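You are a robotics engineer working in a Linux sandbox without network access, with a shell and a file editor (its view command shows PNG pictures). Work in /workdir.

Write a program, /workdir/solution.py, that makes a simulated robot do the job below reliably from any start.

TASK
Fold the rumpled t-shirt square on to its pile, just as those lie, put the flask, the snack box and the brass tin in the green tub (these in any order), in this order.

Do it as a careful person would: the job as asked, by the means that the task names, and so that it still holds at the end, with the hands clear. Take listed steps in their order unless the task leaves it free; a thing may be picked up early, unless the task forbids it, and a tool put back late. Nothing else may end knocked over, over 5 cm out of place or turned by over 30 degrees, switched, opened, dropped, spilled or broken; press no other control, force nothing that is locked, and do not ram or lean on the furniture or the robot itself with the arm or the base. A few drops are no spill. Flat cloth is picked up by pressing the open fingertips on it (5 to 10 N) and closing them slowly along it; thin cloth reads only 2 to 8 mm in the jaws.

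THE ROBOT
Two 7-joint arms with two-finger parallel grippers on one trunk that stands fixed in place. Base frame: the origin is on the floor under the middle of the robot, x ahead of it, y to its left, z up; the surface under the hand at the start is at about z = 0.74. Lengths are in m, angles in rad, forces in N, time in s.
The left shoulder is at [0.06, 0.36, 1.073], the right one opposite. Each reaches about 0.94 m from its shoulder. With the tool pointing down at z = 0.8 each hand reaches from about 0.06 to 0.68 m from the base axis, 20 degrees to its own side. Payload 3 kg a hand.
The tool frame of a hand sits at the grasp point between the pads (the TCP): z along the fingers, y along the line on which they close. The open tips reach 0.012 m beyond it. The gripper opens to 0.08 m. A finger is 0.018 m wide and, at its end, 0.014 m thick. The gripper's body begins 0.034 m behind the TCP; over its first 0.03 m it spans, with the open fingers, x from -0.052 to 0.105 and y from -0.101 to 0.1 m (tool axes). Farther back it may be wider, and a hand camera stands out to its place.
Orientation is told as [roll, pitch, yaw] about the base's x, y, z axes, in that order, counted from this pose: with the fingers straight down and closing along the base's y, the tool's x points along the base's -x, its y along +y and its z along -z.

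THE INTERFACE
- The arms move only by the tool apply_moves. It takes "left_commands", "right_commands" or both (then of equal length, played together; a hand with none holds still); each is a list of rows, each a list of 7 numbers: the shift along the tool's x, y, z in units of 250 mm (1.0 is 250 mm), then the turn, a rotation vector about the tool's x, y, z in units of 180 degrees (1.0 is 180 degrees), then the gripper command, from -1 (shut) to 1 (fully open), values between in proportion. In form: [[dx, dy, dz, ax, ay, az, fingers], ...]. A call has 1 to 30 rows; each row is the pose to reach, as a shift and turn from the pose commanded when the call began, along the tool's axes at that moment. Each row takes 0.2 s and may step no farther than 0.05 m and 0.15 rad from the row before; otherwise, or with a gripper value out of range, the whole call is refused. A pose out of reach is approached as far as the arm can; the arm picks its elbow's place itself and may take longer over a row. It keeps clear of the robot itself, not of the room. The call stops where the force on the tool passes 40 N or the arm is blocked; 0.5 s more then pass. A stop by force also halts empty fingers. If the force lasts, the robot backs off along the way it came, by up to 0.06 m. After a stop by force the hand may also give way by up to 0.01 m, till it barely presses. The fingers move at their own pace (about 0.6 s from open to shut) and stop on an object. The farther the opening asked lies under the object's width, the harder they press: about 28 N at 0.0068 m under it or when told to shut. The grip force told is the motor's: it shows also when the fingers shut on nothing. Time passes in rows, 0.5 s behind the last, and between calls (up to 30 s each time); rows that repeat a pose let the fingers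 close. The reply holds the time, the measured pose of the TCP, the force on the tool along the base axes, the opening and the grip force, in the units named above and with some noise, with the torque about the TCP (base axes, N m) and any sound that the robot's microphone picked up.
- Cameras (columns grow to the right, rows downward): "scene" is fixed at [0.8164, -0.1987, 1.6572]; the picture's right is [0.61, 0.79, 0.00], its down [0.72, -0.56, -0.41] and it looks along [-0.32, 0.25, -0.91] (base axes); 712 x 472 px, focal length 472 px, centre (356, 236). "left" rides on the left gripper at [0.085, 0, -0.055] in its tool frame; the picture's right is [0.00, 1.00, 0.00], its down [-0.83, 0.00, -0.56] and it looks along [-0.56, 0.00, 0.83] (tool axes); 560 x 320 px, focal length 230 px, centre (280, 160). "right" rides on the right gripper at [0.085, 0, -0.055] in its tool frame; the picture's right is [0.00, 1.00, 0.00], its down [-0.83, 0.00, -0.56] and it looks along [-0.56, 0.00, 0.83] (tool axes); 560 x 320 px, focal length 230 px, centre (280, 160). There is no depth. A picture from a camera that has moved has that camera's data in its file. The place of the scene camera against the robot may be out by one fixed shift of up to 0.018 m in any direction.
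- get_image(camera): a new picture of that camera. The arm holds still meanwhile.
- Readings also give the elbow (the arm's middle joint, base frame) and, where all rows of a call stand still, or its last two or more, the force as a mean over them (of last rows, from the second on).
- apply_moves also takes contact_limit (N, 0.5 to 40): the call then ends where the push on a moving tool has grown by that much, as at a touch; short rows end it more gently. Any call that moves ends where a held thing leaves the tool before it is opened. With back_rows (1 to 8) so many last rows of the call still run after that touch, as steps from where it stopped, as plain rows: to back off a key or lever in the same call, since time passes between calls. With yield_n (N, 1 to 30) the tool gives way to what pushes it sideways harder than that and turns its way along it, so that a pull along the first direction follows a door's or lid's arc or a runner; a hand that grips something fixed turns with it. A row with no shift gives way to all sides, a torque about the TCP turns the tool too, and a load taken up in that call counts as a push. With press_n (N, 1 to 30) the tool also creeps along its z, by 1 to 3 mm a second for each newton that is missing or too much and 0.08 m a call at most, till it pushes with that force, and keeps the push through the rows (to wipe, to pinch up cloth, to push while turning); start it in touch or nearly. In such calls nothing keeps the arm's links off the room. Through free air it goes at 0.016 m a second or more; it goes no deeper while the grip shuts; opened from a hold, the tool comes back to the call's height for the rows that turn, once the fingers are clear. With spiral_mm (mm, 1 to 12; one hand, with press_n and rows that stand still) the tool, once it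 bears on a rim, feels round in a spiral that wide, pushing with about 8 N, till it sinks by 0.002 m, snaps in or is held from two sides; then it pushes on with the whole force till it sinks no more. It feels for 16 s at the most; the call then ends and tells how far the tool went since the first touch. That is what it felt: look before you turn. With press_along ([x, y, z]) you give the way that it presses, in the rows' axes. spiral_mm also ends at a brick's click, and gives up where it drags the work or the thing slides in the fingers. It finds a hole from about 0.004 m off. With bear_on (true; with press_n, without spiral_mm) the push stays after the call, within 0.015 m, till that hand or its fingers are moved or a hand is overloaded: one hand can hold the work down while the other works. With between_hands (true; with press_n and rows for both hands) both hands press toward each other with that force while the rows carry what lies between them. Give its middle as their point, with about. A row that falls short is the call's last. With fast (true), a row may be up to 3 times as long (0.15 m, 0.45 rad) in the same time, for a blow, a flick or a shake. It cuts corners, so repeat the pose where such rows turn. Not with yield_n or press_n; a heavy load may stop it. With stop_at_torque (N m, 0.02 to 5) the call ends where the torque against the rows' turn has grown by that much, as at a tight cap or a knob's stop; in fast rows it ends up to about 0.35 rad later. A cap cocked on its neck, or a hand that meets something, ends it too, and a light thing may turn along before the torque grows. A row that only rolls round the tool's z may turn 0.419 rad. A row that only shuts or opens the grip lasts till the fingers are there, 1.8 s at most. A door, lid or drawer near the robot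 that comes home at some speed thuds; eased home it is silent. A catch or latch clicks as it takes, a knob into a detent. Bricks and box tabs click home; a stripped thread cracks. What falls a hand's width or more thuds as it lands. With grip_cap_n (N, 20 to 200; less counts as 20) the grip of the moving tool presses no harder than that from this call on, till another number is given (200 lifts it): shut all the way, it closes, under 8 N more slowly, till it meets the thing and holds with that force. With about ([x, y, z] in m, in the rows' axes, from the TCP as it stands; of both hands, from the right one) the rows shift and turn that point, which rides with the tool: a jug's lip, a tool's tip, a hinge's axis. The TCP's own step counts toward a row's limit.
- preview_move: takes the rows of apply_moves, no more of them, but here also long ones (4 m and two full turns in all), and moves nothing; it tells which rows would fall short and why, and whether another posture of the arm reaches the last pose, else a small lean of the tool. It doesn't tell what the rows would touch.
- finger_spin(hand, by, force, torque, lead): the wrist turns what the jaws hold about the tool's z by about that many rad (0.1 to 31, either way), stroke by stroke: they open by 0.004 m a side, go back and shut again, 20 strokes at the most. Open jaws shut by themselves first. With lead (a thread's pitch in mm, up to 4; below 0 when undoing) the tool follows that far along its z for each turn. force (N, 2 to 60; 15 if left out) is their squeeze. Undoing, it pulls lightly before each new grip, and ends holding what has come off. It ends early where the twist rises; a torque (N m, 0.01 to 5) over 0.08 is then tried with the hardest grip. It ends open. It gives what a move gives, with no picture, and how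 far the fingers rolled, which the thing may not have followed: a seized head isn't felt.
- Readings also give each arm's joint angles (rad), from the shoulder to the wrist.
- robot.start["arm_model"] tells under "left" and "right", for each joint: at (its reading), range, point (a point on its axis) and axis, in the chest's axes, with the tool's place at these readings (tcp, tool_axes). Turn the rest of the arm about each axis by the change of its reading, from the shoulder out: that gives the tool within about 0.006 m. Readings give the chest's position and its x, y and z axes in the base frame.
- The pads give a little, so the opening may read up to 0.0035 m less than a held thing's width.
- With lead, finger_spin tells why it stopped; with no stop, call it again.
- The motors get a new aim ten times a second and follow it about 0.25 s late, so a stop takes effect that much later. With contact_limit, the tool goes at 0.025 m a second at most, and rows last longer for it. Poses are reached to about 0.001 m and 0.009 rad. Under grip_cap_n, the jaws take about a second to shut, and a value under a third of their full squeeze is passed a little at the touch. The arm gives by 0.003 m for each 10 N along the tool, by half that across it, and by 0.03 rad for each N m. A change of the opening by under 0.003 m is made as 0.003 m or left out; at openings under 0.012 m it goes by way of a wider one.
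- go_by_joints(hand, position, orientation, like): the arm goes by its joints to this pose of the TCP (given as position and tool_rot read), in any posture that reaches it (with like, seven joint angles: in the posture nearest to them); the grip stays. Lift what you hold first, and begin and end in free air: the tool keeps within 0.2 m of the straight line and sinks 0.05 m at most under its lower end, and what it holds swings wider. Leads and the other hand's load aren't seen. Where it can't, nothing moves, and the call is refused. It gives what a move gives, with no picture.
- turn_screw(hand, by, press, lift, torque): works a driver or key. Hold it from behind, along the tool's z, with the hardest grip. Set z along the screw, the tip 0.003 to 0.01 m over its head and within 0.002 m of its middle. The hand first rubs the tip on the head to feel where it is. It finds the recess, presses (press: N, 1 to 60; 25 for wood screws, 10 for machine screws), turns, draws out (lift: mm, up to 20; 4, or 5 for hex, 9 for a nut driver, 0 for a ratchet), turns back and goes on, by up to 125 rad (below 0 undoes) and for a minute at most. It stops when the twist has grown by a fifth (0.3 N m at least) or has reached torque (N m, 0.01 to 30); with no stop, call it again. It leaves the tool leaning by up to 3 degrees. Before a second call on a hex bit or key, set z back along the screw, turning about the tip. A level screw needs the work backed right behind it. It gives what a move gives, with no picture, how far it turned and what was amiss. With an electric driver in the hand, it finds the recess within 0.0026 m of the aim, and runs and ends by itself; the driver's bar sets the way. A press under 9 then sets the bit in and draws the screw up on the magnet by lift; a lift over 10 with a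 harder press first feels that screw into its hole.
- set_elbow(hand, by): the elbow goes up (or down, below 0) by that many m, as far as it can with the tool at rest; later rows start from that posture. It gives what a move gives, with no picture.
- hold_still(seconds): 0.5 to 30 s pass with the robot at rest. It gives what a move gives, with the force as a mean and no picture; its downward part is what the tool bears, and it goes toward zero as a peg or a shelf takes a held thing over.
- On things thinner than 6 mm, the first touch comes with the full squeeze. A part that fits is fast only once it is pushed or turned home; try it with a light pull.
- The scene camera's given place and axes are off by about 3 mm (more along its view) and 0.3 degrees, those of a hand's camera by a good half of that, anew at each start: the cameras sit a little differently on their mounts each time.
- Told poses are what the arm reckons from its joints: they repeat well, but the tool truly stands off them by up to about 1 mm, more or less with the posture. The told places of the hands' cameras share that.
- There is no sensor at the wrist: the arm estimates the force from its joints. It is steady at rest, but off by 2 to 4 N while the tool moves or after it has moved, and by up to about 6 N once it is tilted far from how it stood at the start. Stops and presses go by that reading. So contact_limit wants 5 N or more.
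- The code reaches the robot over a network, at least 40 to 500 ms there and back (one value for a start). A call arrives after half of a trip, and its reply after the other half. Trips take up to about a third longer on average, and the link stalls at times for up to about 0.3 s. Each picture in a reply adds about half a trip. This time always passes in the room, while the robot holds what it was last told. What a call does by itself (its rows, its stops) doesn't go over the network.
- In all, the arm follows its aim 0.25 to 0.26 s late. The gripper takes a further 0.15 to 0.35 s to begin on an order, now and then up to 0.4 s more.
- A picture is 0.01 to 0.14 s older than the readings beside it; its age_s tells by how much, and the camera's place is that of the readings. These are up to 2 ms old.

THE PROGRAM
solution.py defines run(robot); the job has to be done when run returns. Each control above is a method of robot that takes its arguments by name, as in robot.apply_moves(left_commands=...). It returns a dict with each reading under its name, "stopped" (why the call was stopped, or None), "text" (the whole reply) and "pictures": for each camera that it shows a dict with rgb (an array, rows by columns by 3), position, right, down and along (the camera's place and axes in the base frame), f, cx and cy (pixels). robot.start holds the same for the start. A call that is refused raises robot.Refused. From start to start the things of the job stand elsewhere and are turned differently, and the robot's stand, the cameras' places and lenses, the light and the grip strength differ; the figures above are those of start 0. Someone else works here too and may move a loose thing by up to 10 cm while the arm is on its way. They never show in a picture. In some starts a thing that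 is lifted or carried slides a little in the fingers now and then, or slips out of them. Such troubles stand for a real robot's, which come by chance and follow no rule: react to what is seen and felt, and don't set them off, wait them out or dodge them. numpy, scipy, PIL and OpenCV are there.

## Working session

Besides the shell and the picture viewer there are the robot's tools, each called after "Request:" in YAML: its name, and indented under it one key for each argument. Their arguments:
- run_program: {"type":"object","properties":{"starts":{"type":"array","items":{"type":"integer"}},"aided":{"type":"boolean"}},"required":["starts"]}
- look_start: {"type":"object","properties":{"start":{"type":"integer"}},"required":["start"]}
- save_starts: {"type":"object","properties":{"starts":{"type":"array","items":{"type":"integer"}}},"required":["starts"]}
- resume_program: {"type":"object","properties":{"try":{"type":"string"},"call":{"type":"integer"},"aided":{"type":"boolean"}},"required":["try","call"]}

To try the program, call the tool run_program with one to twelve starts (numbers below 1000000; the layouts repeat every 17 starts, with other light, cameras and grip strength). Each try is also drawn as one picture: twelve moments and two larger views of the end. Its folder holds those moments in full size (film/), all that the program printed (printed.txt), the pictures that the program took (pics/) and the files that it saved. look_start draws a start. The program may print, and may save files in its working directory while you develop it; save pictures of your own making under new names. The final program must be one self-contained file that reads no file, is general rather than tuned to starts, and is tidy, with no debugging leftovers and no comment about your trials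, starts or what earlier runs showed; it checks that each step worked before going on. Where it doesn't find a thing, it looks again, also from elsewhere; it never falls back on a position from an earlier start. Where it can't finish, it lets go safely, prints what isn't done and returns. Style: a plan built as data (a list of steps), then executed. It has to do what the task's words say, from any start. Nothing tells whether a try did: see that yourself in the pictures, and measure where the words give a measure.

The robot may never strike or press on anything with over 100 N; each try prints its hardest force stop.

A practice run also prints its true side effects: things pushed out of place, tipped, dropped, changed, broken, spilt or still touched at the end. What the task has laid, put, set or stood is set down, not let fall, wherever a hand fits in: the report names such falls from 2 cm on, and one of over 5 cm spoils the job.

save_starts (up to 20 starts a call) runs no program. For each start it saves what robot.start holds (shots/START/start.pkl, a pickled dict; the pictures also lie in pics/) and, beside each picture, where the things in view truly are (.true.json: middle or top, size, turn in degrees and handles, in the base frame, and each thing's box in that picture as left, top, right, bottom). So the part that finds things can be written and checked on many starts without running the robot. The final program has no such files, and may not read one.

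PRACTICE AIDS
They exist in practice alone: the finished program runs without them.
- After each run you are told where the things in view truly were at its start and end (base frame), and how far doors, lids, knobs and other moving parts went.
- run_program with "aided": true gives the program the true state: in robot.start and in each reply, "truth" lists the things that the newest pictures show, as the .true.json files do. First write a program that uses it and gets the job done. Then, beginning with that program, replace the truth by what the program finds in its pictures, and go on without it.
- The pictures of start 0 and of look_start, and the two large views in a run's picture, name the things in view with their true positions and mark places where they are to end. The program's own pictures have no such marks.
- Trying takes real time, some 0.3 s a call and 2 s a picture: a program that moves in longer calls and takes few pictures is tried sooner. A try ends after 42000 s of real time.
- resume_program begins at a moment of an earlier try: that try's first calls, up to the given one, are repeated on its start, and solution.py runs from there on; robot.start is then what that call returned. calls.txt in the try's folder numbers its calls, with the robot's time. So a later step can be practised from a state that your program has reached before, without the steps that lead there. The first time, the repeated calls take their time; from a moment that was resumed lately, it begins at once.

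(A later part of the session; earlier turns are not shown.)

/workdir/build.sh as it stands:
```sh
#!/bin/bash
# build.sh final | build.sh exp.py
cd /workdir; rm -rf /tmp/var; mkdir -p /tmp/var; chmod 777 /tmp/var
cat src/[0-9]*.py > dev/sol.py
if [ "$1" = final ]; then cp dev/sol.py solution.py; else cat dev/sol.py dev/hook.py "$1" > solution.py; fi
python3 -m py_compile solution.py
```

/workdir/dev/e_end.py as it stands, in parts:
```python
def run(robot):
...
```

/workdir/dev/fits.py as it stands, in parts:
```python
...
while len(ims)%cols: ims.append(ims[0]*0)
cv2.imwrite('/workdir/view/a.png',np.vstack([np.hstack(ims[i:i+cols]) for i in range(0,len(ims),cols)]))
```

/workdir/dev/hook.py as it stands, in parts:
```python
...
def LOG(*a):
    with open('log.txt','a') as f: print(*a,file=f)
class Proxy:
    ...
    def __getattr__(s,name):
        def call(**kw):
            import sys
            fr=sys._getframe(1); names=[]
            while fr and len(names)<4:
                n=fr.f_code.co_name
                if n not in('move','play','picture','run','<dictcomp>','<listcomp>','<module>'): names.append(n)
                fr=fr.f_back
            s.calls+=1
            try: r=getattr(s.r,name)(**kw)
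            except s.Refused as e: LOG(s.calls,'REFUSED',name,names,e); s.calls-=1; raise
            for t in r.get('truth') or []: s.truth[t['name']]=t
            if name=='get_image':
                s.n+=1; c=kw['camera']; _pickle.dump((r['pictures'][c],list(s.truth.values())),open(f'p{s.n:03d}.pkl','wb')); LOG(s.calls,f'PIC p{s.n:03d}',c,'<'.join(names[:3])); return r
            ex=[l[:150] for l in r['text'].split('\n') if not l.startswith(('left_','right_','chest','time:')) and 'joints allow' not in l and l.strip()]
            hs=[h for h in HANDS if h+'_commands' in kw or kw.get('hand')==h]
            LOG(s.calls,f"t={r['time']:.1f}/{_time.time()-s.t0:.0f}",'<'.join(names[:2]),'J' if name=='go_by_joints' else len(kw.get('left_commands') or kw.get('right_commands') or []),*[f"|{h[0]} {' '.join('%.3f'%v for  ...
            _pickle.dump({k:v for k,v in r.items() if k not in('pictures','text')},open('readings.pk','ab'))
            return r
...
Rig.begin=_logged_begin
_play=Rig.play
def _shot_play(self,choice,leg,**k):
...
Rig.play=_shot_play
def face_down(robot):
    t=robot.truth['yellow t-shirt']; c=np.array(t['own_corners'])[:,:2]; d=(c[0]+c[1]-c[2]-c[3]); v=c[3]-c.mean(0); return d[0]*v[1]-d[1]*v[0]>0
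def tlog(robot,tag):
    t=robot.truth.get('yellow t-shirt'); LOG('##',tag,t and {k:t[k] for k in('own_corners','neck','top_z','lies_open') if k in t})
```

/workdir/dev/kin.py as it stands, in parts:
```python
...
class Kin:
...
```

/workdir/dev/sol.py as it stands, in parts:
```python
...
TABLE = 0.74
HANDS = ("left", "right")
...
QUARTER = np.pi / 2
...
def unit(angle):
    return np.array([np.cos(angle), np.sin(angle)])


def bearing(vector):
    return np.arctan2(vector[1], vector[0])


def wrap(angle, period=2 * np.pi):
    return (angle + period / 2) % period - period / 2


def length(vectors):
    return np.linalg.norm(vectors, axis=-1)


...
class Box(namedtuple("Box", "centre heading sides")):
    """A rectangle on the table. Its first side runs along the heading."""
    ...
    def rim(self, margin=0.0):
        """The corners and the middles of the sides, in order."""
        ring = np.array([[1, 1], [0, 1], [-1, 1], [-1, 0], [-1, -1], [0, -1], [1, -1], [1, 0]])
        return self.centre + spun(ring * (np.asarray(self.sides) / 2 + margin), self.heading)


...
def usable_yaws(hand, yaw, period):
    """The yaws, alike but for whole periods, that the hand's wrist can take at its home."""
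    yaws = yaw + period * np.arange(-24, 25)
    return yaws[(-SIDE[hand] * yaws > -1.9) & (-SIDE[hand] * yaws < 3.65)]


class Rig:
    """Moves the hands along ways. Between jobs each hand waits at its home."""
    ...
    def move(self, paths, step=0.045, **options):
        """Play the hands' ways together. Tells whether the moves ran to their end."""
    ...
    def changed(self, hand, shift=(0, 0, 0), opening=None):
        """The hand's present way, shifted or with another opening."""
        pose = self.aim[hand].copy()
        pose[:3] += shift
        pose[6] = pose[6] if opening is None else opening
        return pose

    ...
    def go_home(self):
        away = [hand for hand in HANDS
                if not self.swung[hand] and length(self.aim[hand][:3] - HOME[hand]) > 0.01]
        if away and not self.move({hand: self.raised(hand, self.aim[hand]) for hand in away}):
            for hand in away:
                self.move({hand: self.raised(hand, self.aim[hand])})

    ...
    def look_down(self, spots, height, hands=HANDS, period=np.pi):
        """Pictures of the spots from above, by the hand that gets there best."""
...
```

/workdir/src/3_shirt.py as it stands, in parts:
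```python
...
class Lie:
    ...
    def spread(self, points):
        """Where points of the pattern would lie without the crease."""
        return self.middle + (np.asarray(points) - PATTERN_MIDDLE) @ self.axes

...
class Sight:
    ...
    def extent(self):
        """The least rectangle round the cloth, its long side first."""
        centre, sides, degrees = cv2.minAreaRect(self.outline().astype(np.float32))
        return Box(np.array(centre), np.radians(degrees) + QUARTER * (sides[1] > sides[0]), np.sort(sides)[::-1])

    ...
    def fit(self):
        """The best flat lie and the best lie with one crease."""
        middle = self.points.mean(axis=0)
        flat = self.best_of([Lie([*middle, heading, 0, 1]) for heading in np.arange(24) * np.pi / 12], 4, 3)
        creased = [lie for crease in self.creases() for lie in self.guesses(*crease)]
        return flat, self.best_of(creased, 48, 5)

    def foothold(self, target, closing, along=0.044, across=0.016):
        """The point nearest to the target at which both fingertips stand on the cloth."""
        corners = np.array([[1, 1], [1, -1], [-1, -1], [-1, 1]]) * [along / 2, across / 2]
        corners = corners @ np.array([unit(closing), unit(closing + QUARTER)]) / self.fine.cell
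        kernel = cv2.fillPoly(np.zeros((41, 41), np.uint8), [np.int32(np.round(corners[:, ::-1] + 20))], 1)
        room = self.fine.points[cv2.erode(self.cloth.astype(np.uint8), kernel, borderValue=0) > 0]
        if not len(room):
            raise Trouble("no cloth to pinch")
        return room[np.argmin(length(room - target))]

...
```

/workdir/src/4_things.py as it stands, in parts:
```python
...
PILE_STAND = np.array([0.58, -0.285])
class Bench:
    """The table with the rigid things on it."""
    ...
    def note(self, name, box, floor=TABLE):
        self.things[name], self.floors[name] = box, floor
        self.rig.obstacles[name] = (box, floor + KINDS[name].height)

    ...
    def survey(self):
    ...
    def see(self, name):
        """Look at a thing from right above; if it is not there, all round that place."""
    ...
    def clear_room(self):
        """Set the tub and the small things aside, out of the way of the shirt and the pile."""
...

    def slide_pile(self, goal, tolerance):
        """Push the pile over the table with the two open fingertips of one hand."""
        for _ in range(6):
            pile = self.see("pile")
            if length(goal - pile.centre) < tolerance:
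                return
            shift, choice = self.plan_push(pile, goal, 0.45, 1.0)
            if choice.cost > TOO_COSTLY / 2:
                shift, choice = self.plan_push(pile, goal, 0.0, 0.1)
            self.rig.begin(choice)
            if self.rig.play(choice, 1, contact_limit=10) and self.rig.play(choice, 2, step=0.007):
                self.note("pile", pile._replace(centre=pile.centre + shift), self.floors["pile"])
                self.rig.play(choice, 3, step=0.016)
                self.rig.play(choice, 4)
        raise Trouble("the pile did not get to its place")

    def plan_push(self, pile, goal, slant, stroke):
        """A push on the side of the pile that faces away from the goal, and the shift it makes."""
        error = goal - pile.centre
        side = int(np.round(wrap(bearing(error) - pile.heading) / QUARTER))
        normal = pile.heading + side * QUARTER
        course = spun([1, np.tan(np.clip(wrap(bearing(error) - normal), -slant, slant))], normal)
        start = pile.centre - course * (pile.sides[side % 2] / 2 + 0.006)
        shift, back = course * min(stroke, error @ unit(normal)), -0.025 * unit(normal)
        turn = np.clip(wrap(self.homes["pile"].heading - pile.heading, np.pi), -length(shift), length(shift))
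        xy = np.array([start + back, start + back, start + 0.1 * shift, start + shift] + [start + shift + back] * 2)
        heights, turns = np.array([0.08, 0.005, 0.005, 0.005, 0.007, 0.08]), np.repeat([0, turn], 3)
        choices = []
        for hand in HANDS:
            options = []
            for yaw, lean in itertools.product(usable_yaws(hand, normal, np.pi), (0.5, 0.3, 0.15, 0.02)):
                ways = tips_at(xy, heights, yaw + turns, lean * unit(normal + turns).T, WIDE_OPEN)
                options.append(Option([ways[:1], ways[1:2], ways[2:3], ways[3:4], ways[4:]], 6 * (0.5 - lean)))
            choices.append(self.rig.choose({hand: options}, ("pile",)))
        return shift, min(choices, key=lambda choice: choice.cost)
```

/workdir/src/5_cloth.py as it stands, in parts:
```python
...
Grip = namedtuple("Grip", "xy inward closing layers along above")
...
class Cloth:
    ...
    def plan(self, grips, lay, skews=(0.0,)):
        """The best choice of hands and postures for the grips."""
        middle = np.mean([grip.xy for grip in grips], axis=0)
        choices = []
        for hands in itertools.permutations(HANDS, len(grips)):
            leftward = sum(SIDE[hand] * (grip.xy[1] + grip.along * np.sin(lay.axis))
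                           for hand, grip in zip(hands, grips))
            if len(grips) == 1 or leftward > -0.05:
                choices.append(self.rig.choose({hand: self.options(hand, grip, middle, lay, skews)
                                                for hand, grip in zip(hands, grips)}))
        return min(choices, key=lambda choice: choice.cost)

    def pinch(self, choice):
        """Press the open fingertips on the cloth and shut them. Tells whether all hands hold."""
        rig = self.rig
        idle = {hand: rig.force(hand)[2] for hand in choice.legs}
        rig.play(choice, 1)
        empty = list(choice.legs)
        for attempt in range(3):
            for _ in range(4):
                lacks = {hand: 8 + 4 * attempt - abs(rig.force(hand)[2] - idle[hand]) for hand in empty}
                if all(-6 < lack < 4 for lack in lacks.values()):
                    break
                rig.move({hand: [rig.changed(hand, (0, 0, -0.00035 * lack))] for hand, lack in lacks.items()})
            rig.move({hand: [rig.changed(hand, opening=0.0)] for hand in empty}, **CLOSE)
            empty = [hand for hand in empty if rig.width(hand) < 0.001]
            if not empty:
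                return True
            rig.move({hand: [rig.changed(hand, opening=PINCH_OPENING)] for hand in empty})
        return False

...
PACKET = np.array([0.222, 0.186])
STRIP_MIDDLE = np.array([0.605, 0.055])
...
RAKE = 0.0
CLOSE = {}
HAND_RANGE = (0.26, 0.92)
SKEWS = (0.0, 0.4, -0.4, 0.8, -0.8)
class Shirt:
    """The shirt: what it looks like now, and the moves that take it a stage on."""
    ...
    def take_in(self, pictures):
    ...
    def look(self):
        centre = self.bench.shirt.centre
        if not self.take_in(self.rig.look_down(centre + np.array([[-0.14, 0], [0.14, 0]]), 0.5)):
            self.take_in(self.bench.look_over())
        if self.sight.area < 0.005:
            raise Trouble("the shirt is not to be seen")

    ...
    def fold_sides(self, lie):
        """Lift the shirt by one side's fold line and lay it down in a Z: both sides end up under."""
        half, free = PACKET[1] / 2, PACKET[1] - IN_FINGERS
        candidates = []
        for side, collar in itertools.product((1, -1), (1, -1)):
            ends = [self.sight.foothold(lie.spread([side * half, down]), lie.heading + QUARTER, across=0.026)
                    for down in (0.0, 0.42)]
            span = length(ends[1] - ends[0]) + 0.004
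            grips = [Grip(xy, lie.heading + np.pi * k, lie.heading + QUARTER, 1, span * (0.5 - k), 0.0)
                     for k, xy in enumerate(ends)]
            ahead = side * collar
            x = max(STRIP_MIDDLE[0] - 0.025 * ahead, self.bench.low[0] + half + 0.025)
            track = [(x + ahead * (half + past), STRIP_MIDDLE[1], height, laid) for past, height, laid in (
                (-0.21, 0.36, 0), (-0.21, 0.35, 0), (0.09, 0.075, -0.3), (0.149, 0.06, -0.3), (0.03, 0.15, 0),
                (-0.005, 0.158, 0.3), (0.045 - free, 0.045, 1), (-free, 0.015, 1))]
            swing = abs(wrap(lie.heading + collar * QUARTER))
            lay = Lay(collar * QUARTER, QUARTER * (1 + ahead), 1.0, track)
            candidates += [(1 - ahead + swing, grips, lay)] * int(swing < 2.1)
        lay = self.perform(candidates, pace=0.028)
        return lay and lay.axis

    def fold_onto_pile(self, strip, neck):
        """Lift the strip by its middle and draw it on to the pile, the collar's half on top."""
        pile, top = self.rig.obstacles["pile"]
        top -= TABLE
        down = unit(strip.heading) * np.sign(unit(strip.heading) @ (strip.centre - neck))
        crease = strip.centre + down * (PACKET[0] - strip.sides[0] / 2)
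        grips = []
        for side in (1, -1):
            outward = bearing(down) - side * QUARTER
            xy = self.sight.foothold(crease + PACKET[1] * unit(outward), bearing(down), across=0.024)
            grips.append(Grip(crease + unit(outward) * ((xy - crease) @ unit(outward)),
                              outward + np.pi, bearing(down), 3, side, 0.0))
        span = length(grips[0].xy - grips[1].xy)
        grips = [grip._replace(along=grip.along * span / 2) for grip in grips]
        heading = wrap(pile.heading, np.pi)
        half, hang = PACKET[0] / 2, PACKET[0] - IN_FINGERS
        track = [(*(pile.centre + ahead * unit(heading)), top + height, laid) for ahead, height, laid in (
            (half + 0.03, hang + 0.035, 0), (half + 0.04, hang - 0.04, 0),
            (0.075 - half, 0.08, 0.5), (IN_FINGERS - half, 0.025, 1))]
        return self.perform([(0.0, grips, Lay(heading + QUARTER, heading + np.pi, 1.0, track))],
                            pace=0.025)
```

```bash
cd /workdir; d=$(ls -d runs/*|tail -1); echo $d; grep -v 'look_down\|take_posture\|PIC.*see\|go_home\|swing_out' $d/log.txt | cut -c1-200
```

```text
runs/014_start56
  choice 2.1 {'right': [0.0, -0.67, 0.1]}
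3 t=93.2/7 begin<_logged_begin 7 |r 0.532 -0.544 1.144 F-0 0 -0.1 w79.9 g0
  choice 0.8 {'left': [-3.14, 0.43, 0.0]}
13 t=107.1/26 begin<_logged_begin 10 |l 0.326 0.080 1.155 F0 1 0.7 w79.6 g0
  choice 0.0 {'right': [0.0, -0.43, -0.0]}
23 t=118.0/43 begin<_logged_begin 6 |r 0.544 -0.553 1.057 F-2 -1 -0.1 w79.9 g0
  choice 0.0 {'left': [-3.14, 0.43, 0.0]}
27 t=123.5/51 begin<_logged_begin 5 |l 0.563 0.453 1.069 F0 1 1.2 w79.6 g0
  choice 1.2 {'left': [0.0, -0.5, -0.0]}
31 t=133.4/64 begin<_logged_begin 6 |l 0.678 0.452 0.955 F0 0 -1.8 w79.6 g0
32 PIC p011 left aim_again<carry<bring
33 t=134.4/66 aim_again<carry 1 |l 0.682 0.448 0.956 F0 1 -1.1 w79.6 g0
34 t=139.9/73 _shot_play<carry 3 |l 0.623 0.447 0.849 F1 -0 -1.0 w79.6 g0
35 t=141.8/76 carry<bring 1 |l 0.624 0.447 0.849 F1 1 -1.4 w48.6 g38
36 t=147.2/87 _shot_play<carry 24 |l 0.310 0.225 0.873 F1 0 -3.4 w48.6 g38
37 t=149.2/91 carry<bring 1 |l 0.309 0.225 0.849 F1 -0 -3.9 w48.6 g38 !! ["stopped in row 1 (left hand): the force on the tool changed by as much as was asked; the commanded pose now lies on the row's
38 t=150.4/94 carry<bring 1 |l 0.309 0.225 0.849 F2 0 -1.2 w63.6 g0
39 t=151.7/97 carry<bring 3 |l 0.368 0.225 0.956 F0 1 -2.5 w63.6 g0
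  choice 0.0 {'left': [0.0, -0.43, -0.0]}
42 t=156.9/106 begin<_logged_begin 6 |l 0.365 0.225 1.069 F1 -0 -1.6 w79.6 g0
  choice 0.2 {'right': [0.0, -0.0, -0.0]}
47 t=166.8/124 begin<_logged_begin 15 |r 0.309 0.222 0.970 F-1 -0 0.5 w79.9 g0
48 PIC p013 right aim_again<carry<bring
49 t=167.8/127 aim_again<carry 1 |r 0.307 0.226 0.971 F-0 -1 -0.4 w79.9 g0
50 t=173.3/136 _shot_play<carry 3 |r 0.307 0.226 0.849 F0 0 2.3 w79.9 g0
51 t=175.0/140 carry<bring 1 |r 0.307 0.226 0.849 F0 0 2.1 w48.6 g38
52 t=181.6/156 _shot_play<carry 30 |r 0.602 -0.202 0.948 F-1 0 -2.0 w48.6 g38
53 t=186.2/168 _shot_play<carry 20 |r 0.805 -0.495 0.873 F-1 1 -2.8 w48.6 g38
54 t=188.2/173 carry<bring 1 |r 0.805 -0.495 0.849 F-1 2 -0.9 w48.6 g38 !! ["stopped in row 1 (right hand): the force on the tool changed by as much as was asked; the commanded pose now lies on the ro
55 t=189.2/175 carry<bring 1 |r 0.805 -0.495 0.849 F-1 2 1.5 w63.6 g0
56 t=190.4/177 carry<bring 3 |r 0.805 -0.495 0.971 F-1 0 0.3 w63.6 g0
  choice 0.4 {'right': [1.57, -0.0, -0.43]}
59 t=199.9/195 begin<_logged_begin 9 |r 0.805 -0.441 1.070 F-1 -0 1.6 w79.6 g0
  choice 0.2 {'left': [0.0, -0.43, -0.0]}
64 t=208.4/213 begin<_logged_begin 7 |l 0.729 0.299 0.970 F1 -0 -0.6 w79.6 g0
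  choice 0.0 {'left': [-3.13, 0.0, 0.0]}
68 t=221.3/241 begin<_logged_begin 8 |l 0.680 0.296 0.871 F0 0 0.2 w79.6 g0
69 PIC p016 left aim_again<carry<bring
70 t=222.3/243 aim_again<carry 1 |l 0.677 0.299 0.871 F0 -0 -1.0 w79.6 g0
71 t=227.1/252 _shot_play<carry 3 |l 0.676 0.300 0.766 F0 1 0.0 w79.6 g0
72 t=229.1/256 carry<bring 1 |l 0.676 0.299 0.766 F0 0 0.1 w53.0 g18
73 t=230.5/260 _shot_play<carry 4 |l 0.668 0.329 0.791 F1 -0 -1.2 w53.0 g19
74 t=232.6/265 carry<bring 1 |l 0.668 0.329 0.766 F1 -0 -0.3 w53.0 g19 !! ["stopped in row 1 (left hand): the force on the tool changed by as much as was asked; the commanded pose now lies on the row'
75 t=233.8/267 carry<bring 1 |l 0.668 0.329 0.766 F0 -0 0.1 w67.0 g0
76 t=235.0/271 carry<bring 3 |l 0.667 0.329 0.872 F-0 0 -1.0 w67.0 g0
  choice 0.0 {'left': [-3.14, 0.43, 0.0]}
79 t=240.1/280 begin<_logged_begin 5 |l 0.616 0.330 0.971 F-0 -0 0.1 w79.9 g0
  choice 0.4 {'left': [-1.57, -0.0, 0.43]}
83 t=247.7/295 begin<_logged_begin 5 |l 0.485 0.179 1.065 F0 -1 -0.6 w79.9 g0
  choice 0.5 {'left': [-1.49, -0.0, 0.0]}
87 t=253.7/308 begin<_logged_begin 6 |l 0.566 0.235 0.885 F0 0 0.1 w40.1 g0
88 t=259.0/318 _shot_play<carry 3 |l 0.565 0.235 0.768 F-0 1 0.5 w40.1 g0
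89 t=261.2/324 carry<bring 1 |l 0.567 0.234 0.768 F1 1 2.8 w4.1 g38
90 t=265.8/341 _shot_play<carry 20 |l 0.460 0.502 0.793 F0 0 -1.9 w4.1 g38
91 t=267.8/348 carry<bring 1 |l 0.460 0.501 0.769 F1 -0 -1.1 w4.1 g38 !! ["stopped in row 1 (left hand): the force on the tool changed by as much as was asked; the commanded pose now lies on the row's
92 t=269.0/351 carry<bring 1 |l 0.460 0.501 0.769 F1 0 -0.1 w18.0 g0
93 t=270.2/354 carry<bring 3 |l 0.460 0.501 0.886 F1 0 -1.3 w18.0 g0
  choice 0.0 {'left': [0.0, -0.43, 0.0]}
96 t=274.6/363 begin<_logged_begin 5 |l 0.514 0.420 1.064 F0 -1 -0.7 w79.9 g0
  choice 0.4 {'right': [3.14, 0.43, -0.0]}
100 t=282.2/379 begin<_logged_begin 10 |r 0.321 -0.095 1.154 F0 0 0.7 w79.6 g0
## look 0.860 0.916 area 0.123 {'own_corners': [[0.308, -0.255, 0.742], [0.377, 0.006, 0.742], [0.585, 0.088, 0.741], [0.648, -0.319, 0.75]], 'neck': [0.709, -0.099, 0.742], 'top_z': 0.768, 'lies_open
## OP sides
  choice 1.7 {'right': [3.12, -0.0, 0.0], 'left': [-0.03, 0.0, -0.0]}
107 t=294.2/408 begin<_logged_begin 13 |l 0.355 -0.022 0.823 F0 -0 -0.5 w30.3 g0 |r 0.687 -0.039 0.824 F-1 -1 -0.4 w30.3 g0
108 t=295.8/424 _shot_play<pinch 5 |l 0.356 -0.021 0.757 F-1 1 11.2 w30.3 g0 |r 0.687 -0.039 0.755 F-1 0 3.1 w30.3 g0
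109 t=296.6/437 pinch<handle 1 |l 0.355 -0.022 0.757 F0 1 10.0 w30.3 g0 |r 0.687 -0.038 0.755 F-2 -0 6.0 w30.3 g0
110 t=302.3/530 pinch<handle 1 |l 0.356 -0.023 0.758 F-1 0 10.3 w3.7 g38 |r 0.687 -0.038 0.755 F-0 -0 5.8 w3.7 g8
111 t=307.1/607 _shot_play<handle 21 |l 0.748 0.225 1.111 F-0 -1 -0.4 w3.4 g38 |r 0.746 -0.114 1.112 F-1 0 0.2 w3.4 g7
112 PIC p022 scene _shot_play<handle<perform
113 t=314.1/711 _shot_play<handle 30 |l 0.606 0.225 0.855 F1 -0 -1.8 w3.4 g38 |r 0.606 -0.114 0.856 F-2 -0 -0.4 w3.4 g6
114 t=316.4/753 _shot_play<handle 5 |l 0.713 0.226 0.771 F0 -0 -1.0 w3.4 g39 |r 0.713 -0.114 0.772 F-2 0 0.3 w3.4 g6
115 PIC p023 scene _shot_play<handle<perform
116 t=318.6/786 handle<perform 1 |l 0.713 0.226 0.771 F0 -0 -1.1 w18.4 g0 |r 0.711 -0.114 0.770 F-2 0 0.9 w18.4 g0
117 t=320.6/806 _shot_play<handle 7 |l 0.752 0.226 0.851 F0 -0 -1.2 w18.4 g0 |r 0.750 -0.114 0.849 F-2 0 -0.4 w18.4 g0
  choice 0.4 {'left': [-3.14, 0.43, 0.0]}
120 t=329.0/822 begin<_logged_begin 9 |l 0.399 0.055 1.155 F-0 1 -0.2 w79.6 g0
## Box(centre=array([0.62980509, 0.06667227]), heading=np.float64(1.5601585961366842), sides=array([0.42772049, 0.18347903])) {'own_corners': [[0.608, 0.26, 0.746], [0.671, 0.261, 0.746], [0.561, -0.0
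  choice 0.0 {'left': [-3.14, 0.43, 0.0]}
126 t=338.9/843 begin<_logged_begin 8 |l 0.576 0.066 0.955 F-1 -0 0.6 w79.6 g0
  choice 0.0 {'right': [1.57, -0.0, -0.43]}
130 t=343.9/853 begin<_logged_begin 5 |r 0.491 -0.500 1.056 F-2 0 0.2 w79.9 g0
  choice 0.2 {'right': [-1.54, -0.02, 0.5]}
134 t=353.6/872 begin<_logged_begin 12 |r 0.455 -0.689 0.835 F0 0 0.2 w79.9 g0
135 t=357.2/879 _shot_play<slide_pile 2 |r 0.456 -0.689 0.760 F1 -0 -0.3 w79.9 g0
136 t=359.4/886 _shot_play<slide_pile 8 |r 0.464 -0.636 0.760 F-0 -1 -0.7 w79.9 g0
137 t=363.0/899 _shot_play<slide_pile 17 |r 0.529 -0.446 0.762 F0 0 -0.3 w79.9 g0 !! ['stops so far: 1, the hardest at 40 N', 'stopped in row 15 (right hand): the force on the tool passed its limit at
138 t=364.2/903 _shot_play<slide_pile 3 |r 0.547 -0.417 0.835 F0 -0 -1.1 w79.9 g0 !! ['stops so far: 1, the hardest at 40 N']
  choice 0.0 {'right': [-1.57, -0.0, 0.43]}
141 t=370.1/914 begin<_logged_begin 5 |r 0.580 -0.339 1.057 F1 0 -0.1 w79.9 g0 !! ['stops so far: 1, the hardest at 40 N']
  choice 0.0 {'right': [-1.57, -0.0, 0.43]}
145 t=374.4/922 begin<_logged_begin 5 |r 0.555 -0.363 1.057 F-0 -0 -0.8 w79.9 g0 !! ['stops so far: 1, the hardest at 40 N']
  choice 0.2 {'left': [-3.05, 0.5, 0.04]}
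150 t=384.4/941 begin<_logged_begin 19 |l 0.402 -0.324 0.836 F2 0 0.4 w79.6 g0 !! ['stops so far: 1, the hardest at 40 N']
151 t=388.8/948 _shot_play<slide_pile 2 |l 0.402 -0.324 0.761 F0 1 0.6 w79.6 g0 !! ['stops so far: 1, the hardest at 40 N']
152 t=390.2/952 _shot_play<slide_pile 4 |l 0.429 -0.321 0.761 F-1 -0 0.8 w79.6 g0 !! ['stops so far: 1, the hardest at 40 N']
153 t=391.2/955 _shot_play<slide_pile 2 |l 0.455 -0.318 0.763 F-2 1 5.2 w79.6 g0 !! ['stops so far: 1, the hardest at 40 N']
154 t=392.4/958 _shot_play<slide_pile 3 |l 0.430 -0.320 0.835 F-1 -1 0.1 w79.6 g0 !! ['stops so far: 1, the hardest at 40 N']
  choice 0.2 {'right': [-1.57, -0.0, 0.43]}
158 t=401.9/976 begin<_logged_begin 5 |r 0.582 -0.361 1.056 F-1 -0 0.0 w79.9 g0 !! ['stops so far: 1, the hardest at 40 N']
  choice 0.0 {'right': [-1.46, -0.06, 0.5]}
162 t=406.9/984 begin<_logged_begin 8 |r 0.599 -0.439 0.835 F-0 0 -0.1 w79.9 g0 !! ['stops so far: 1, the hardest at 40 N']
163 t=410.5/989 _shot_play<slide_pile 2 |r 0.600 -0.439 0.760 F0 -0 -0.2 w79.9 g0 !! ['stops so far: 1, the hardest at 40 N']
164 t=412.0/991 _shot_play<slide_pile 4 |r 0.596 -0.412 0.760 F-0 -1 -0.9 w79.9 g0 !! ['stops so far: 1, the hardest at 40 N']
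165 t=413.0/994 _shot_play<slide_pile 2 |r 0.593 -0.390 0.760 F0 -2 1.8 w79.9 g0 !! ['stops so far: 1, the hardest at 40 N']
166 t=414.2/996 _shot_play<slide_pile 3 |r 0.596 -0.416 0.835 F-0 1 -1.3 w79.9 g0 !! ['stops so far: 1, the hardest at 40 N']
  choice 0.0 {'right': [-1.57, -0.0, 0.43]}
169 t=419.1/1003 begin<_logged_begin 5 |r 0.581 -0.340 1.057 F-1 -0 0.1 w79.9 g0 !! ['stops so far: 1, the hardest at 40 N']
  choice 0.0 {'left': [-3.14, 0.43, 0.0]}
173 t=424.1/1011 begin<_logged_begin 8 |l 0.434 0.067 1.155 F-0 1 0.1 w79.6 g0 !! ['stops so far: 1, the hardest at 40 N']
  choice 6.3 {'left': [-3.15, -0.3, 0.0], 'right': [-0.01, 0.3, -0.0]}
180 t=437.9/1033 begin<_logged_begin 14 |l 0.711 0.074 0.832 F1 -1 -0.7 w30.3 g0 |r 0.547 0.076 0.832 F-0 0 1.2 w30.6 g0 !! ['stops so far: 1, the hardest at 40 N']
181 t=439.5/1043 _shot_play<pinch 5 |l 0.711 0.073 0.762 F2 0 -0.1 w30.3 g0 |r 0.548 0.076 0.762 F-1 0 0.4 w30.6 g0 !! ['stops so far: 1, the hardest at 40 N']
182 t=440.3/1052 pinch<handle 1 |l 0.711 0.073 0.759 F1 0 -0.2 w30.3 g0 |r 0.547 0.076 0.759 F-1 0 1.2 w30.6 g0 !! ['stops so far: 1, the hardest at 40 N']
183 t=441.1/1060 pinch<handle 1 |l 0.711 0.073 0.758 F0 0 2.7 w30.3 g0 |r 0.548 0.076 0.757 F-0 0 2.2 w30.6 g0 !! ['stops so far: 1, the hardest at 40 N']
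184 t=441.9/1069 pinch<handle 1 |l 0.711 0.073 0.757 F0 1 4.2 w30.3 g0 |r 0.548 0.076 0.756 F-1 -0 4.8 w30.3 g0 !! ['stops so far: 1, the hardest at 40 N']
185 t=442.8/1078 pinch<handle 1 |l 0.711 0.073 0.757 F-0 -0 5.0 w30.3 g0 |r 0.548 0.076 0.756 F-1 -1 6.6 w30.3 g0 !! ['stops so far: 1, the hardest at 40 N']
186 t=448.4/1141 pinch<handle 1 |l 0.712 0.073 0.757 F-1 1 5.6 w2.7 g4 |r 0.548 0.076 0.756 F-1 2 5.0 w4.8 g12 !! ['stops so far: 1, the hardest at 40 N']
187 t=453.6/1202 _shot_play<handle 23 |l 0.699 -0.176 1.042 F-0 0 -0.6 w2.7 g5 |r 0.728 -0.337 1.038 F-1 -0 0.1 w4.1 g10 !! ['stops so far: 1, the hardest at 40 N']
188 PIC p034 scene _shot_play<handle<perform
189 t=458.0/1264 _shot_play<handle 17 |l 0.463 -0.219 0.825 F-1 -0 0.3 w2.7 g4 |r 0.490 -0.378 0.826 F2 -1 0.7 w4.1 g11 !! ['stops so far: 1, the hardest at 40 N']
190 PIC p035 scene _shot_play<handle<perform
191 t=459.4/1289 handle<perform 1 |l 0.463 -0.218 0.825 F-0 -1 0.6 w25.5 g0 |r 0.490 -0.378 0.826 F1 -1 0.7 w26.2 g0 !! ['stops so far: 1, the hardest at 40 N']
192 t=461.6/1301 _shot_play<handle 7 |l 0.424 -0.225 0.905 F-0 0 0.4 w25.5 g0 |r 0.453 -0.385 0.904 F-0 -0 -0.5 w26.2 g0 !! ['stops so far: 1, the hardest at 40 N']
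## OP pile Lay(axis=np.float64(1.7366026057343578), forward=np.float64(3.3073989325292543), upright=1.0, track=[(np.float64(0.7147296723942193), np.float64(-0.2573876950621496), np.float64(0.284000000
  choice 0.4 {'right': [3.14, 0.43, -0.0]}
195 t=470.4/1317 begin<_logged_begin 5 |r 0.521 -0.280 0.955 F-1 0 2.2 w79.6 g0 !! ['stops so far: 1, the hardest at 40 N']
## on pile {'own_corners': [[0.68, -0.367, 0.786], [0.628, -0.176, 0.782], [0.667, -0.173, 0.778], [0.66, -0.301, 0.787]], 'neck': [0.674, -0.245, 0.787], 'top_z': 0.827, 'lies_open': 0.33}
  choice 0.0 {'right': [3.14, 0.43, -0.0]}
199 t=475.1/1326 begin<_logged_begin 5 |r 0.521 -0.280 1.069 F-0 -1 1.7 w79.6 g0 !! ['stops so far: 1, the hardest at 40 N']
  choice 0.2 {'right': [3.14, 0.43, -0.0]}
203 t=481.0/1337 begin<_logged_begin 7 |r 0.381 -0.281 1.154 F-1 -1 1.2 w79.6 g0 !! ['stops so far: 1, the hardest at 40 N']
  choice 2.3 {'right': [3.14, 0.19, 0.1]}
211 t=490.6/1357 begin<_logged_begin 7 |r 0.427 -0.546 1.170 F-1 1 -0.2 w79.6 g0 !! ['stops so far: 1, the hardest at 40 N']
  choice 0.4 {'left': [-3.14, 0.43, 0.0]}
221 t=503.5/1385 begin<_logged_begin 10 |l 0.326 0.079 1.155 F0 0 -0.4 w79.6 g0 !! ['stops so far: 1, the hardest at 40 N']
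## TROUBLE the pile is not to be seen
```

```bash
cd /workdir && grep PIC runs/014_start56/log.txt | awk '{print $1,$3,$4,$5}' | sed -n '20,38p' | tr '\n' ';'; cat > dev/pv.py <<'E'
import sys,pickle,cv2,numpy as np
# pv.py scale cols run idx[:x0,y0,x1,y1] ...   raw pictures -> view/a.png
sc,cols=float(sys.argv[1]),int(sys.argv[2]); ims=[]; crop=None
for a in sys.argv[3:]:
    if '_start' in a: run=a; continue
    if a.startswith('c'): crop=list(map(int,a[1:].split(','))) if len(a)>1 else None; continue
    im=pickle.load(open(f'/workdir/runs/{run}/p{int(a):03d}.pkl','rb'))[0]['rgb'][:,:,::-1]
    if crop: im=im[crop[1]:crop[3],crop[0]:crop[2]]
    im=np.clip(im*min(2,110/max(1,im.mean())),0,255).astype(np.uint8)
    im=cv2.resize(im,None,fx=sc,fy=sc,interpolation=cv2.INTER_CUBIC if sc>1 else cv2.INTER_AREA); cv2.putText(im,run.replace('_start','s')+' '+a,(3,12),0,.4,(0,0,255)); ims.append(im)
H=max(i.shape[0] for i in ims);W=max(i.shape[1] for i in ims); o=np.zeros(((len(ims)+cols-1)//cols*H,cols*W,3),np.uint8)
for k,i in enumerate(ims): o[k//cols*H:k//cols*H+i.shape[0],k%cols*W:k%cols*W+i.shape[1]]=i
cv2.imwrite('/workdir/view/a.png',o)
E
python3 dev/pv.py 1.3 3 014_start56 c100,0,460,260 20 26 27 28 31 36
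```

```text
101 p020 right look_down<look<_run_code;103 p021 right look_down<look<_run_code;112 p022 scene _shot_play<handle<perform;115 p023 scene _shot_play<handle<perform;121 p024 left look_down<look<_run_code;123 p025 left look_down<look<_run_code;127 p026 left look_down<_run_code<_run_module_as_main;131 p027 right look_down<see<slide_pile;142 p028 right look_down<see<slide_pile;146 p029 right look_down<see<slide_pile;159 p030 right look_down<see<slide_pile;170 p031 right look_down<see<slide_pile;174 p032 left look_down<look<_run_code;176 p033 left look_down<look<_run_code;188 p034 scene _shot_play<handle<perform;190 p035 scene _shot_play<handle<perform;196 p036 right look_down<_run_code<_run_module_as_main;200 p037 right look_down<see<slide_pile;204 p038 right look_down<see<slide_pile;
```

View /workdir/view/a.png

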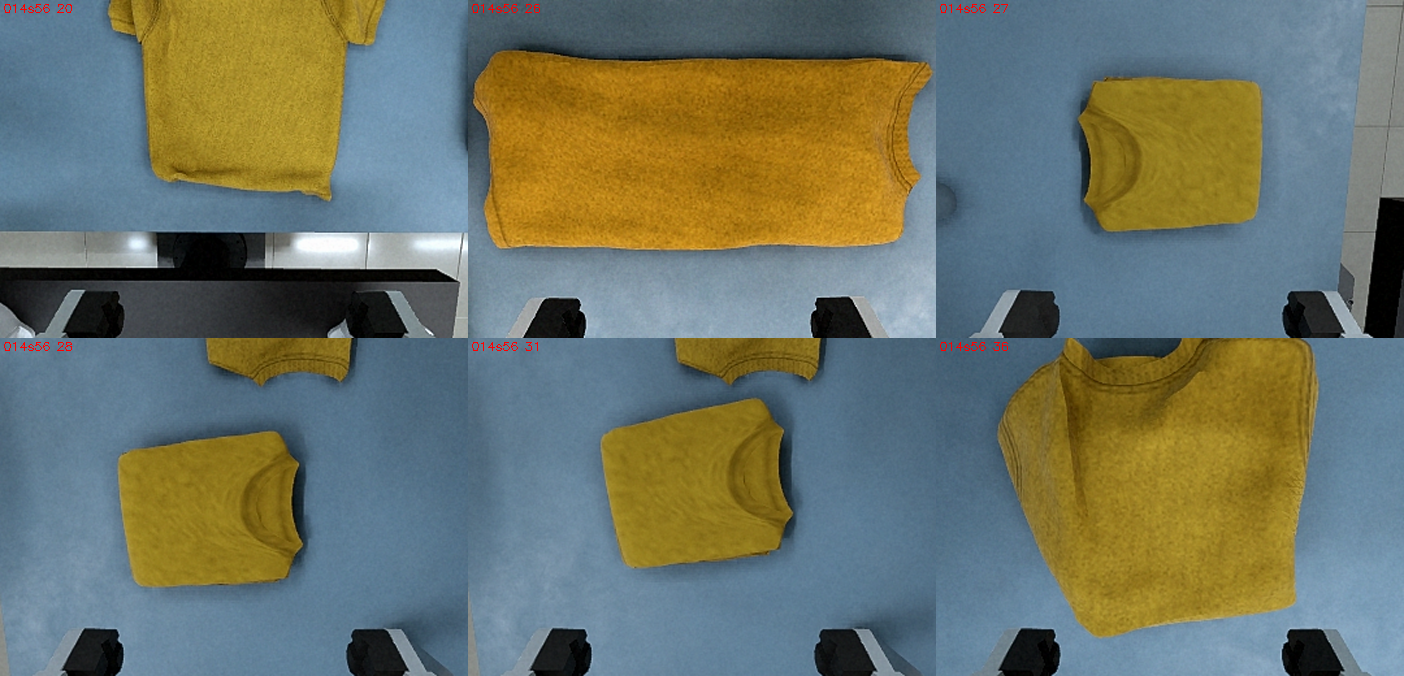

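```bash
cd /workdir && python3 - <<'E'
import pickle,re
R=[]
with open('runs/014_start56/readings.pk','rb') as f:
    while 1:
        try: R.append(pickle.load(f))
        except EOFError: break
for r in R:
    if 357<r['time']<365: print(r['time'],r['stopped'],r['right_position'],r['right_tool_rot'],r['right_wrist_force'],r['right_ft_torque'],r['right_joint angles'])
for k in (27,28,29,30,31,36):
    p,t=pickle.load(open(f'runs/014_start56/p{k:03d}.pkl','rb')); print(k,[(x['centre'],x.get('yaw'),x.get('size'),x.get('tilt')) for x in t if 'folded' in x['name']])
E
grep '^137 ' runs/014_start56/log.txt; grep -i 'stopped\|force' runs/014_start56/printed.txt | head; python3 dev/pv.py 1.3 3 014_start56 c0,180,400,472 22 23 34 35 c80,0,480,292 37 38
```

```text
357.2 None [0.4558, -0.6889, 0.7596] [0.0, 0.496, -1.534] [0.9, -0.3, -0.3] [-0.01, 0.09, 0.27] [-0.977, 0.644, 0.195, 2.023, 0.274, 0.88, 0.52]
359.4 None [0.4636, -0.6365, 0.7602] [0.002, 0.496, -1.534] [-0.3, -1.0, -0.7] [0.15, -0.14, 0.1] [-0.934, 0.588, 0.232, 2.142, 0.321, 0.799, 0.548]
363.0 stopped in row 15 (right hand): the force on the tool passed its limit at 40 N (the readings are from after the stop); the commanded pose is now the measured one [0.5291, -0.4455, 0.7621] [-0.01, 0.506, -1.543] [0.2, 0.1, -0.3] [-0.02, 0.14, -0.01] [-0.712, 0.552, 0.408, 2.293, 0.473, 0.588, 0.773]
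364.2 None [0.5466, -0.4172, 0.835] [0.004, 0.497, -1.557] [0.1, -0.4, -1.1] [0.14, 0.1, 0.05] [-0.684, 0.365, 0.45, 2.327, 0.524, 0.688, 0.867]
27 [([0.49, -0.563, 0.75], -91.0, [0.189, 0.229, 0.021], 0)]
28 [([0.555, -0.315, 0.75], -88.0, [0.189, 0.229, 0.021], 0)]
29 [([0.555, -0.315, 0.75], -88.0, [0.189, 0.229, 0.021], 0)]
30 [([0.585, -0.313, 0.75], -87.0, [0.189, 0.229, 0.021], 0)]
31 [([0.577, -0.282, 0.75], -84.0, [0.189, 0.229, 0.021], 0)]
36 [([0.577, -0.282, 0.75], -84.0, [0.189, 0.229, 0.021], 0)]
137 t=363.0/899 _shot_play<slide_pile 17 |r 0.529 -0.446 0.762 F0 0 -0.3 w79.9 g0 !! ['stops so far: 1, the hardest at 40 N', 'stopped in row 15 (right hand): the force on the tool passed its limit at 40 N (the readings are from after the stop); the commanded pose is now the m']
```

View /workdir/view/a.png

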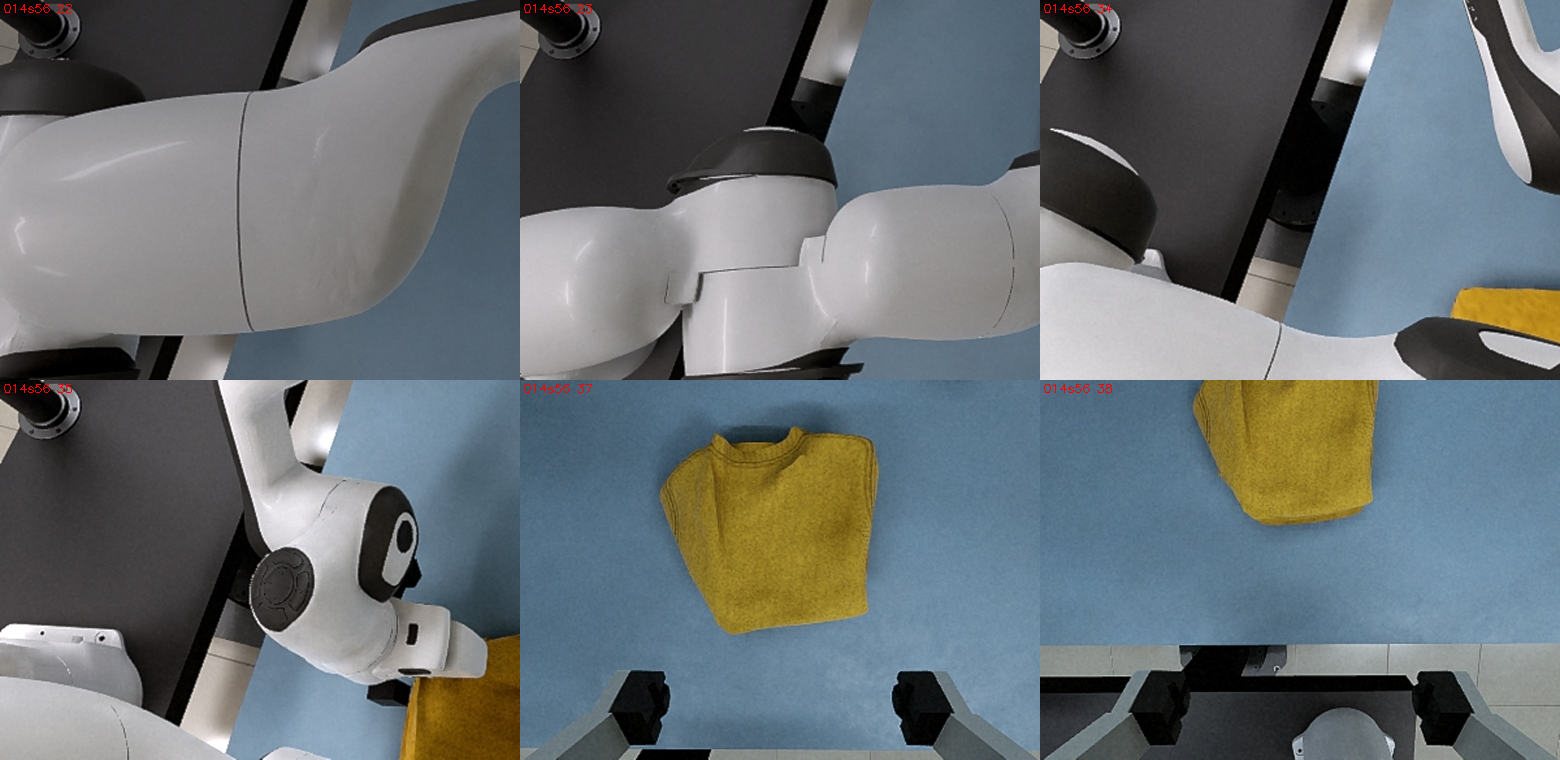

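```bash
cd /workdir
python3 - <<'E'
p='src/3_shirt.py'; s=open(p).read()
s=s.replace('''    def foothold(self, target, closing, along=0.044, across=0.016):
        """The point nearest to the target at which both fingertips stand on the cloth."""
''','''    def foothold(self, target, closing, along=0.044, across=0.016, strict=0.0):
        """The point nearest to the target at which both fingertips stand on the cloth.

        Shifts along the line on which the fingers close count `strict` times more.
        """
''').replace('''np.argmin(length(room - target))]''','''np.argmin(length(room - target) + strict * np.abs((room - target) @ unit(closing)))]''')
open(p,'w').write(s)
p='src/5_cloth.py'; s=open(p).read()
s=s.replace('''self.sight.foothold(lie.spread([side * half, down]), lie.heading + QUARTER, across=0.026)''','''self.sight.foothold(lie.spread([side * half, down]), lie.heading + QUARTER, 0.044, 0.024, 6)''')
s=s.replace('''            xy = self.sight.foothold(crease + PACKET[1] * unit(outward), bearing(down), across=0.024)
            grips.append(Grip(crease + unit(outward) * ((xy - crease) @ unit(outward)),
                              outward + np.pi, bearing(down), 3, side, 0.0))''','''            xy = self.sight.foothold(crease + PACKET[1] * unit(outward), bearing(down), 0.044, 0.024, 6)
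            grips.append(Grip(xy - INSET * unit(outward), outward + np.pi, bearing(down), 2, side, 0.0))''').replace("CLOSE = {}\n","INSET = 0.026\n").replace(", **CLOSE","")
s=s.replace('''rig.move({hand: [rig.changed(hand, opening=0.0)] for hand in empty})
''','''rig.move({hand: [rig.changed(hand, (0, 0, 0.0001 * (k % 2)), 0.0) for k in range(1, 7)] for hand in empty})
''')
open(p,'w').write(s)
p='src/4_things.py'; s=open(p).read()
a=s.index("        turn = np.clip(wrap(self.homes"); b=s.index("        choices = []\n        for hand in HANDS:\n            options = []\n            for yaw, lean in itertools.product(usable_yaws(hand, normal")
s=s[:a]+'''        turn = np.clip(wrap(self.homes["pile"].heading - pile.heading, np.pi), -0.15, 0.15)
        xy = np.array([start + back, start + back, start + 0.1 * shift, start + shift] + [start + shift + back] * 2)
        rise = 0.005 + 0.018 * length(shift)
        heights, turns = np.array([0.08, 0.003, 0.004, rise, rise + 0.003, 0.08]), np.repeat([turn / 2, turn], 3)
'''+s[b:]
s=s.replace('''        for _ in range(6):
            pile = self.see("pile")
            if length''','''        for _ in range(6):
            pile = self.things["pile"] if blind else self.see("pile")
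            if length''').replace("def slide_pile(self, goal, tolerance):","def slide_pile(self, goal, tolerance, blind=False):")
open(p,'w').write(s)
p='dev/hook.py'; s=open(p).read()
s=s.replace("('left_','right_','chest','time:')","('left_','right_','chest','time:','stops so far')").replace("l[:150]","l[:90]")
a=s.index("_play=Rig.play"); b=s.index("def face_down")
s=s[:a]+s[b:]
s=s.replace("t and {k:t[k] for k in('own_corners','neck','top_z','lies_open') if k in t})","t and ' '.join('(%.3f %.3f %.3f)'%tuple(q) for q in t['own_corners']+[t['neck']]),t and t['top_z'])")
open(p,'w').write(s)
E
cat > dev/e_end.py <<'E'
def run(robot):
    robot=Proxy(robot); rig=Rig(robot); bench=Bench(rig); sh=Shirt(rig,bench)
    try:
        bench.survey(); sh.take_in(bench.overview); bench.clear_room()
        sh.look(); flat,cr=sh.sight.fit(); tlog(robot,'look %.3f %.3f area %.3f'%(flat.match,cr.match,sh.sight.area))
        LOG('## OP sides',flat.values); cw=sh.fold_sides(flat); sh.look(); tlog(robot,str(sh.sight.extent()))
        neck=STRIP_MIDDLE+.2*unit(cw); rig.look_down([sh.sight.extent().centre],.3)
        bench.slide_pile(PILE_STAND,.035); sh.look()
        LOG('## OP pile'); sh.fold_onto_pile(sh.sight.extent(),neck); rig.look_down([bench.things['pile'].centre],.36); tlog(robot,'on pile')
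        bench.shirt=None; bench.note('pile',bench.things['pile'],TABLE+.012); bench.slide_pile(bench.homes['pile'].centre,.015,True); rig.look_down([bench.things['pile'].centre],.36); tlog(robot,'home')
    except Trouble as e: LOG('## TROUBLE',e)
    rig.go_home()
E
cat > dev/k_end.py <<'E'
from kin import *
import kin,io,contextlib
kin.VERB=5
for n in map(int,sys.argv[1:]):
    r=Kin(n); t=time.time(); rig=Rig(r); bench=Bench(rig); sh=Shirt(rig,bench)
    bench.survey(); sh.take_in(bench.overview); kin.VERB=0; bench.clear_room(); near=bench.low[0]; t0=r.t;kin.VERB=1
    r.cloth=[Box(STRIP_MIDDLE+[.025,0],QUARTER,(.42,.186)).rim()]; bench.shirt=Box(STRIP_MIDDLE,QUARTER,(.42,.186))
    bench.slide_pile(PILE_STAND,.025); sh.look()
    for s in(1,-1): sh.fold_onto_pile(sh.sight.extent(),STRIP_MIDDLE+[0,.2*s])
E
./build.sh dev/e_end.py; cd dev; python3 k_end.py 5 | tail -22 | cut -c1-200
cat > /workdir/dev/lg.sh <<'E'
#!/bin/bash
# lg.sh run [from-pattern] : compact log
grep -v 'look_down\|take_posture\|go_home\|swing_out\|carry\|^  choice' /workdir/runs/$1/log.txt | sed -n "/${2:-.}/,\$p" | sed 's/_logged_begin//; s/np.float64//g; s/<handle//; s/<perform//' | grep -v 'begin< [0-9]* |[^|]*$' | cut -c1-${3:-190}
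E
chmod +x /workdir/dev/lg.sh
```

```text
    bring 0.7 
    bring 0.0 
    bring 0.0 
    bring 0.3 
    <module> 0.2 {'r': [0.46, -0.69, 0.76, -1.59, 0.01, 0.5]}
  cost 13.3
    left 0.0 at 0/53 [0.51 0.3  1.02 0.   0.04 0.  ] miss 0 margin j4 0.56 elbow 2.48 jump 0.07 pinch [0.57 0.04 0.76 0.   0.3  0.  ]
    right 0.4 at 40/53 [ 0.44 -0.34  0.9   1.55  0.07  0.28] miss 0 margin j4 0.24 elbow 2.80 jump 0.19 pinch [ 0.69  0.04  0.76  3.14 -0.15  0.  ]
    gap -0.000 (np.int64(8), np.int64(10), np.int64(15))
  cost 10.5
    left 0.0 at 0/51 [ 0.53  0.3   1.02 -3.14 -0.04  0.  ] miss 0 margin j7 0.47 elbow 2.36 jump 0.15 pinch [ 0.69  0.07  0.76 -3.14 -0.3  -0.  ]
    right 0.0 at 0/51 [ 0.51 -0.28  1.02  0.    0.04 -0.  ] miss 0 margin j4 0.56 elbow 2.47 jump 0.12 pinch [0.57 0.07 0.76 0.   0.3  0.  ]
    gap 0.012 (np.int64(19), np.int64(15), np.int64(9))
```

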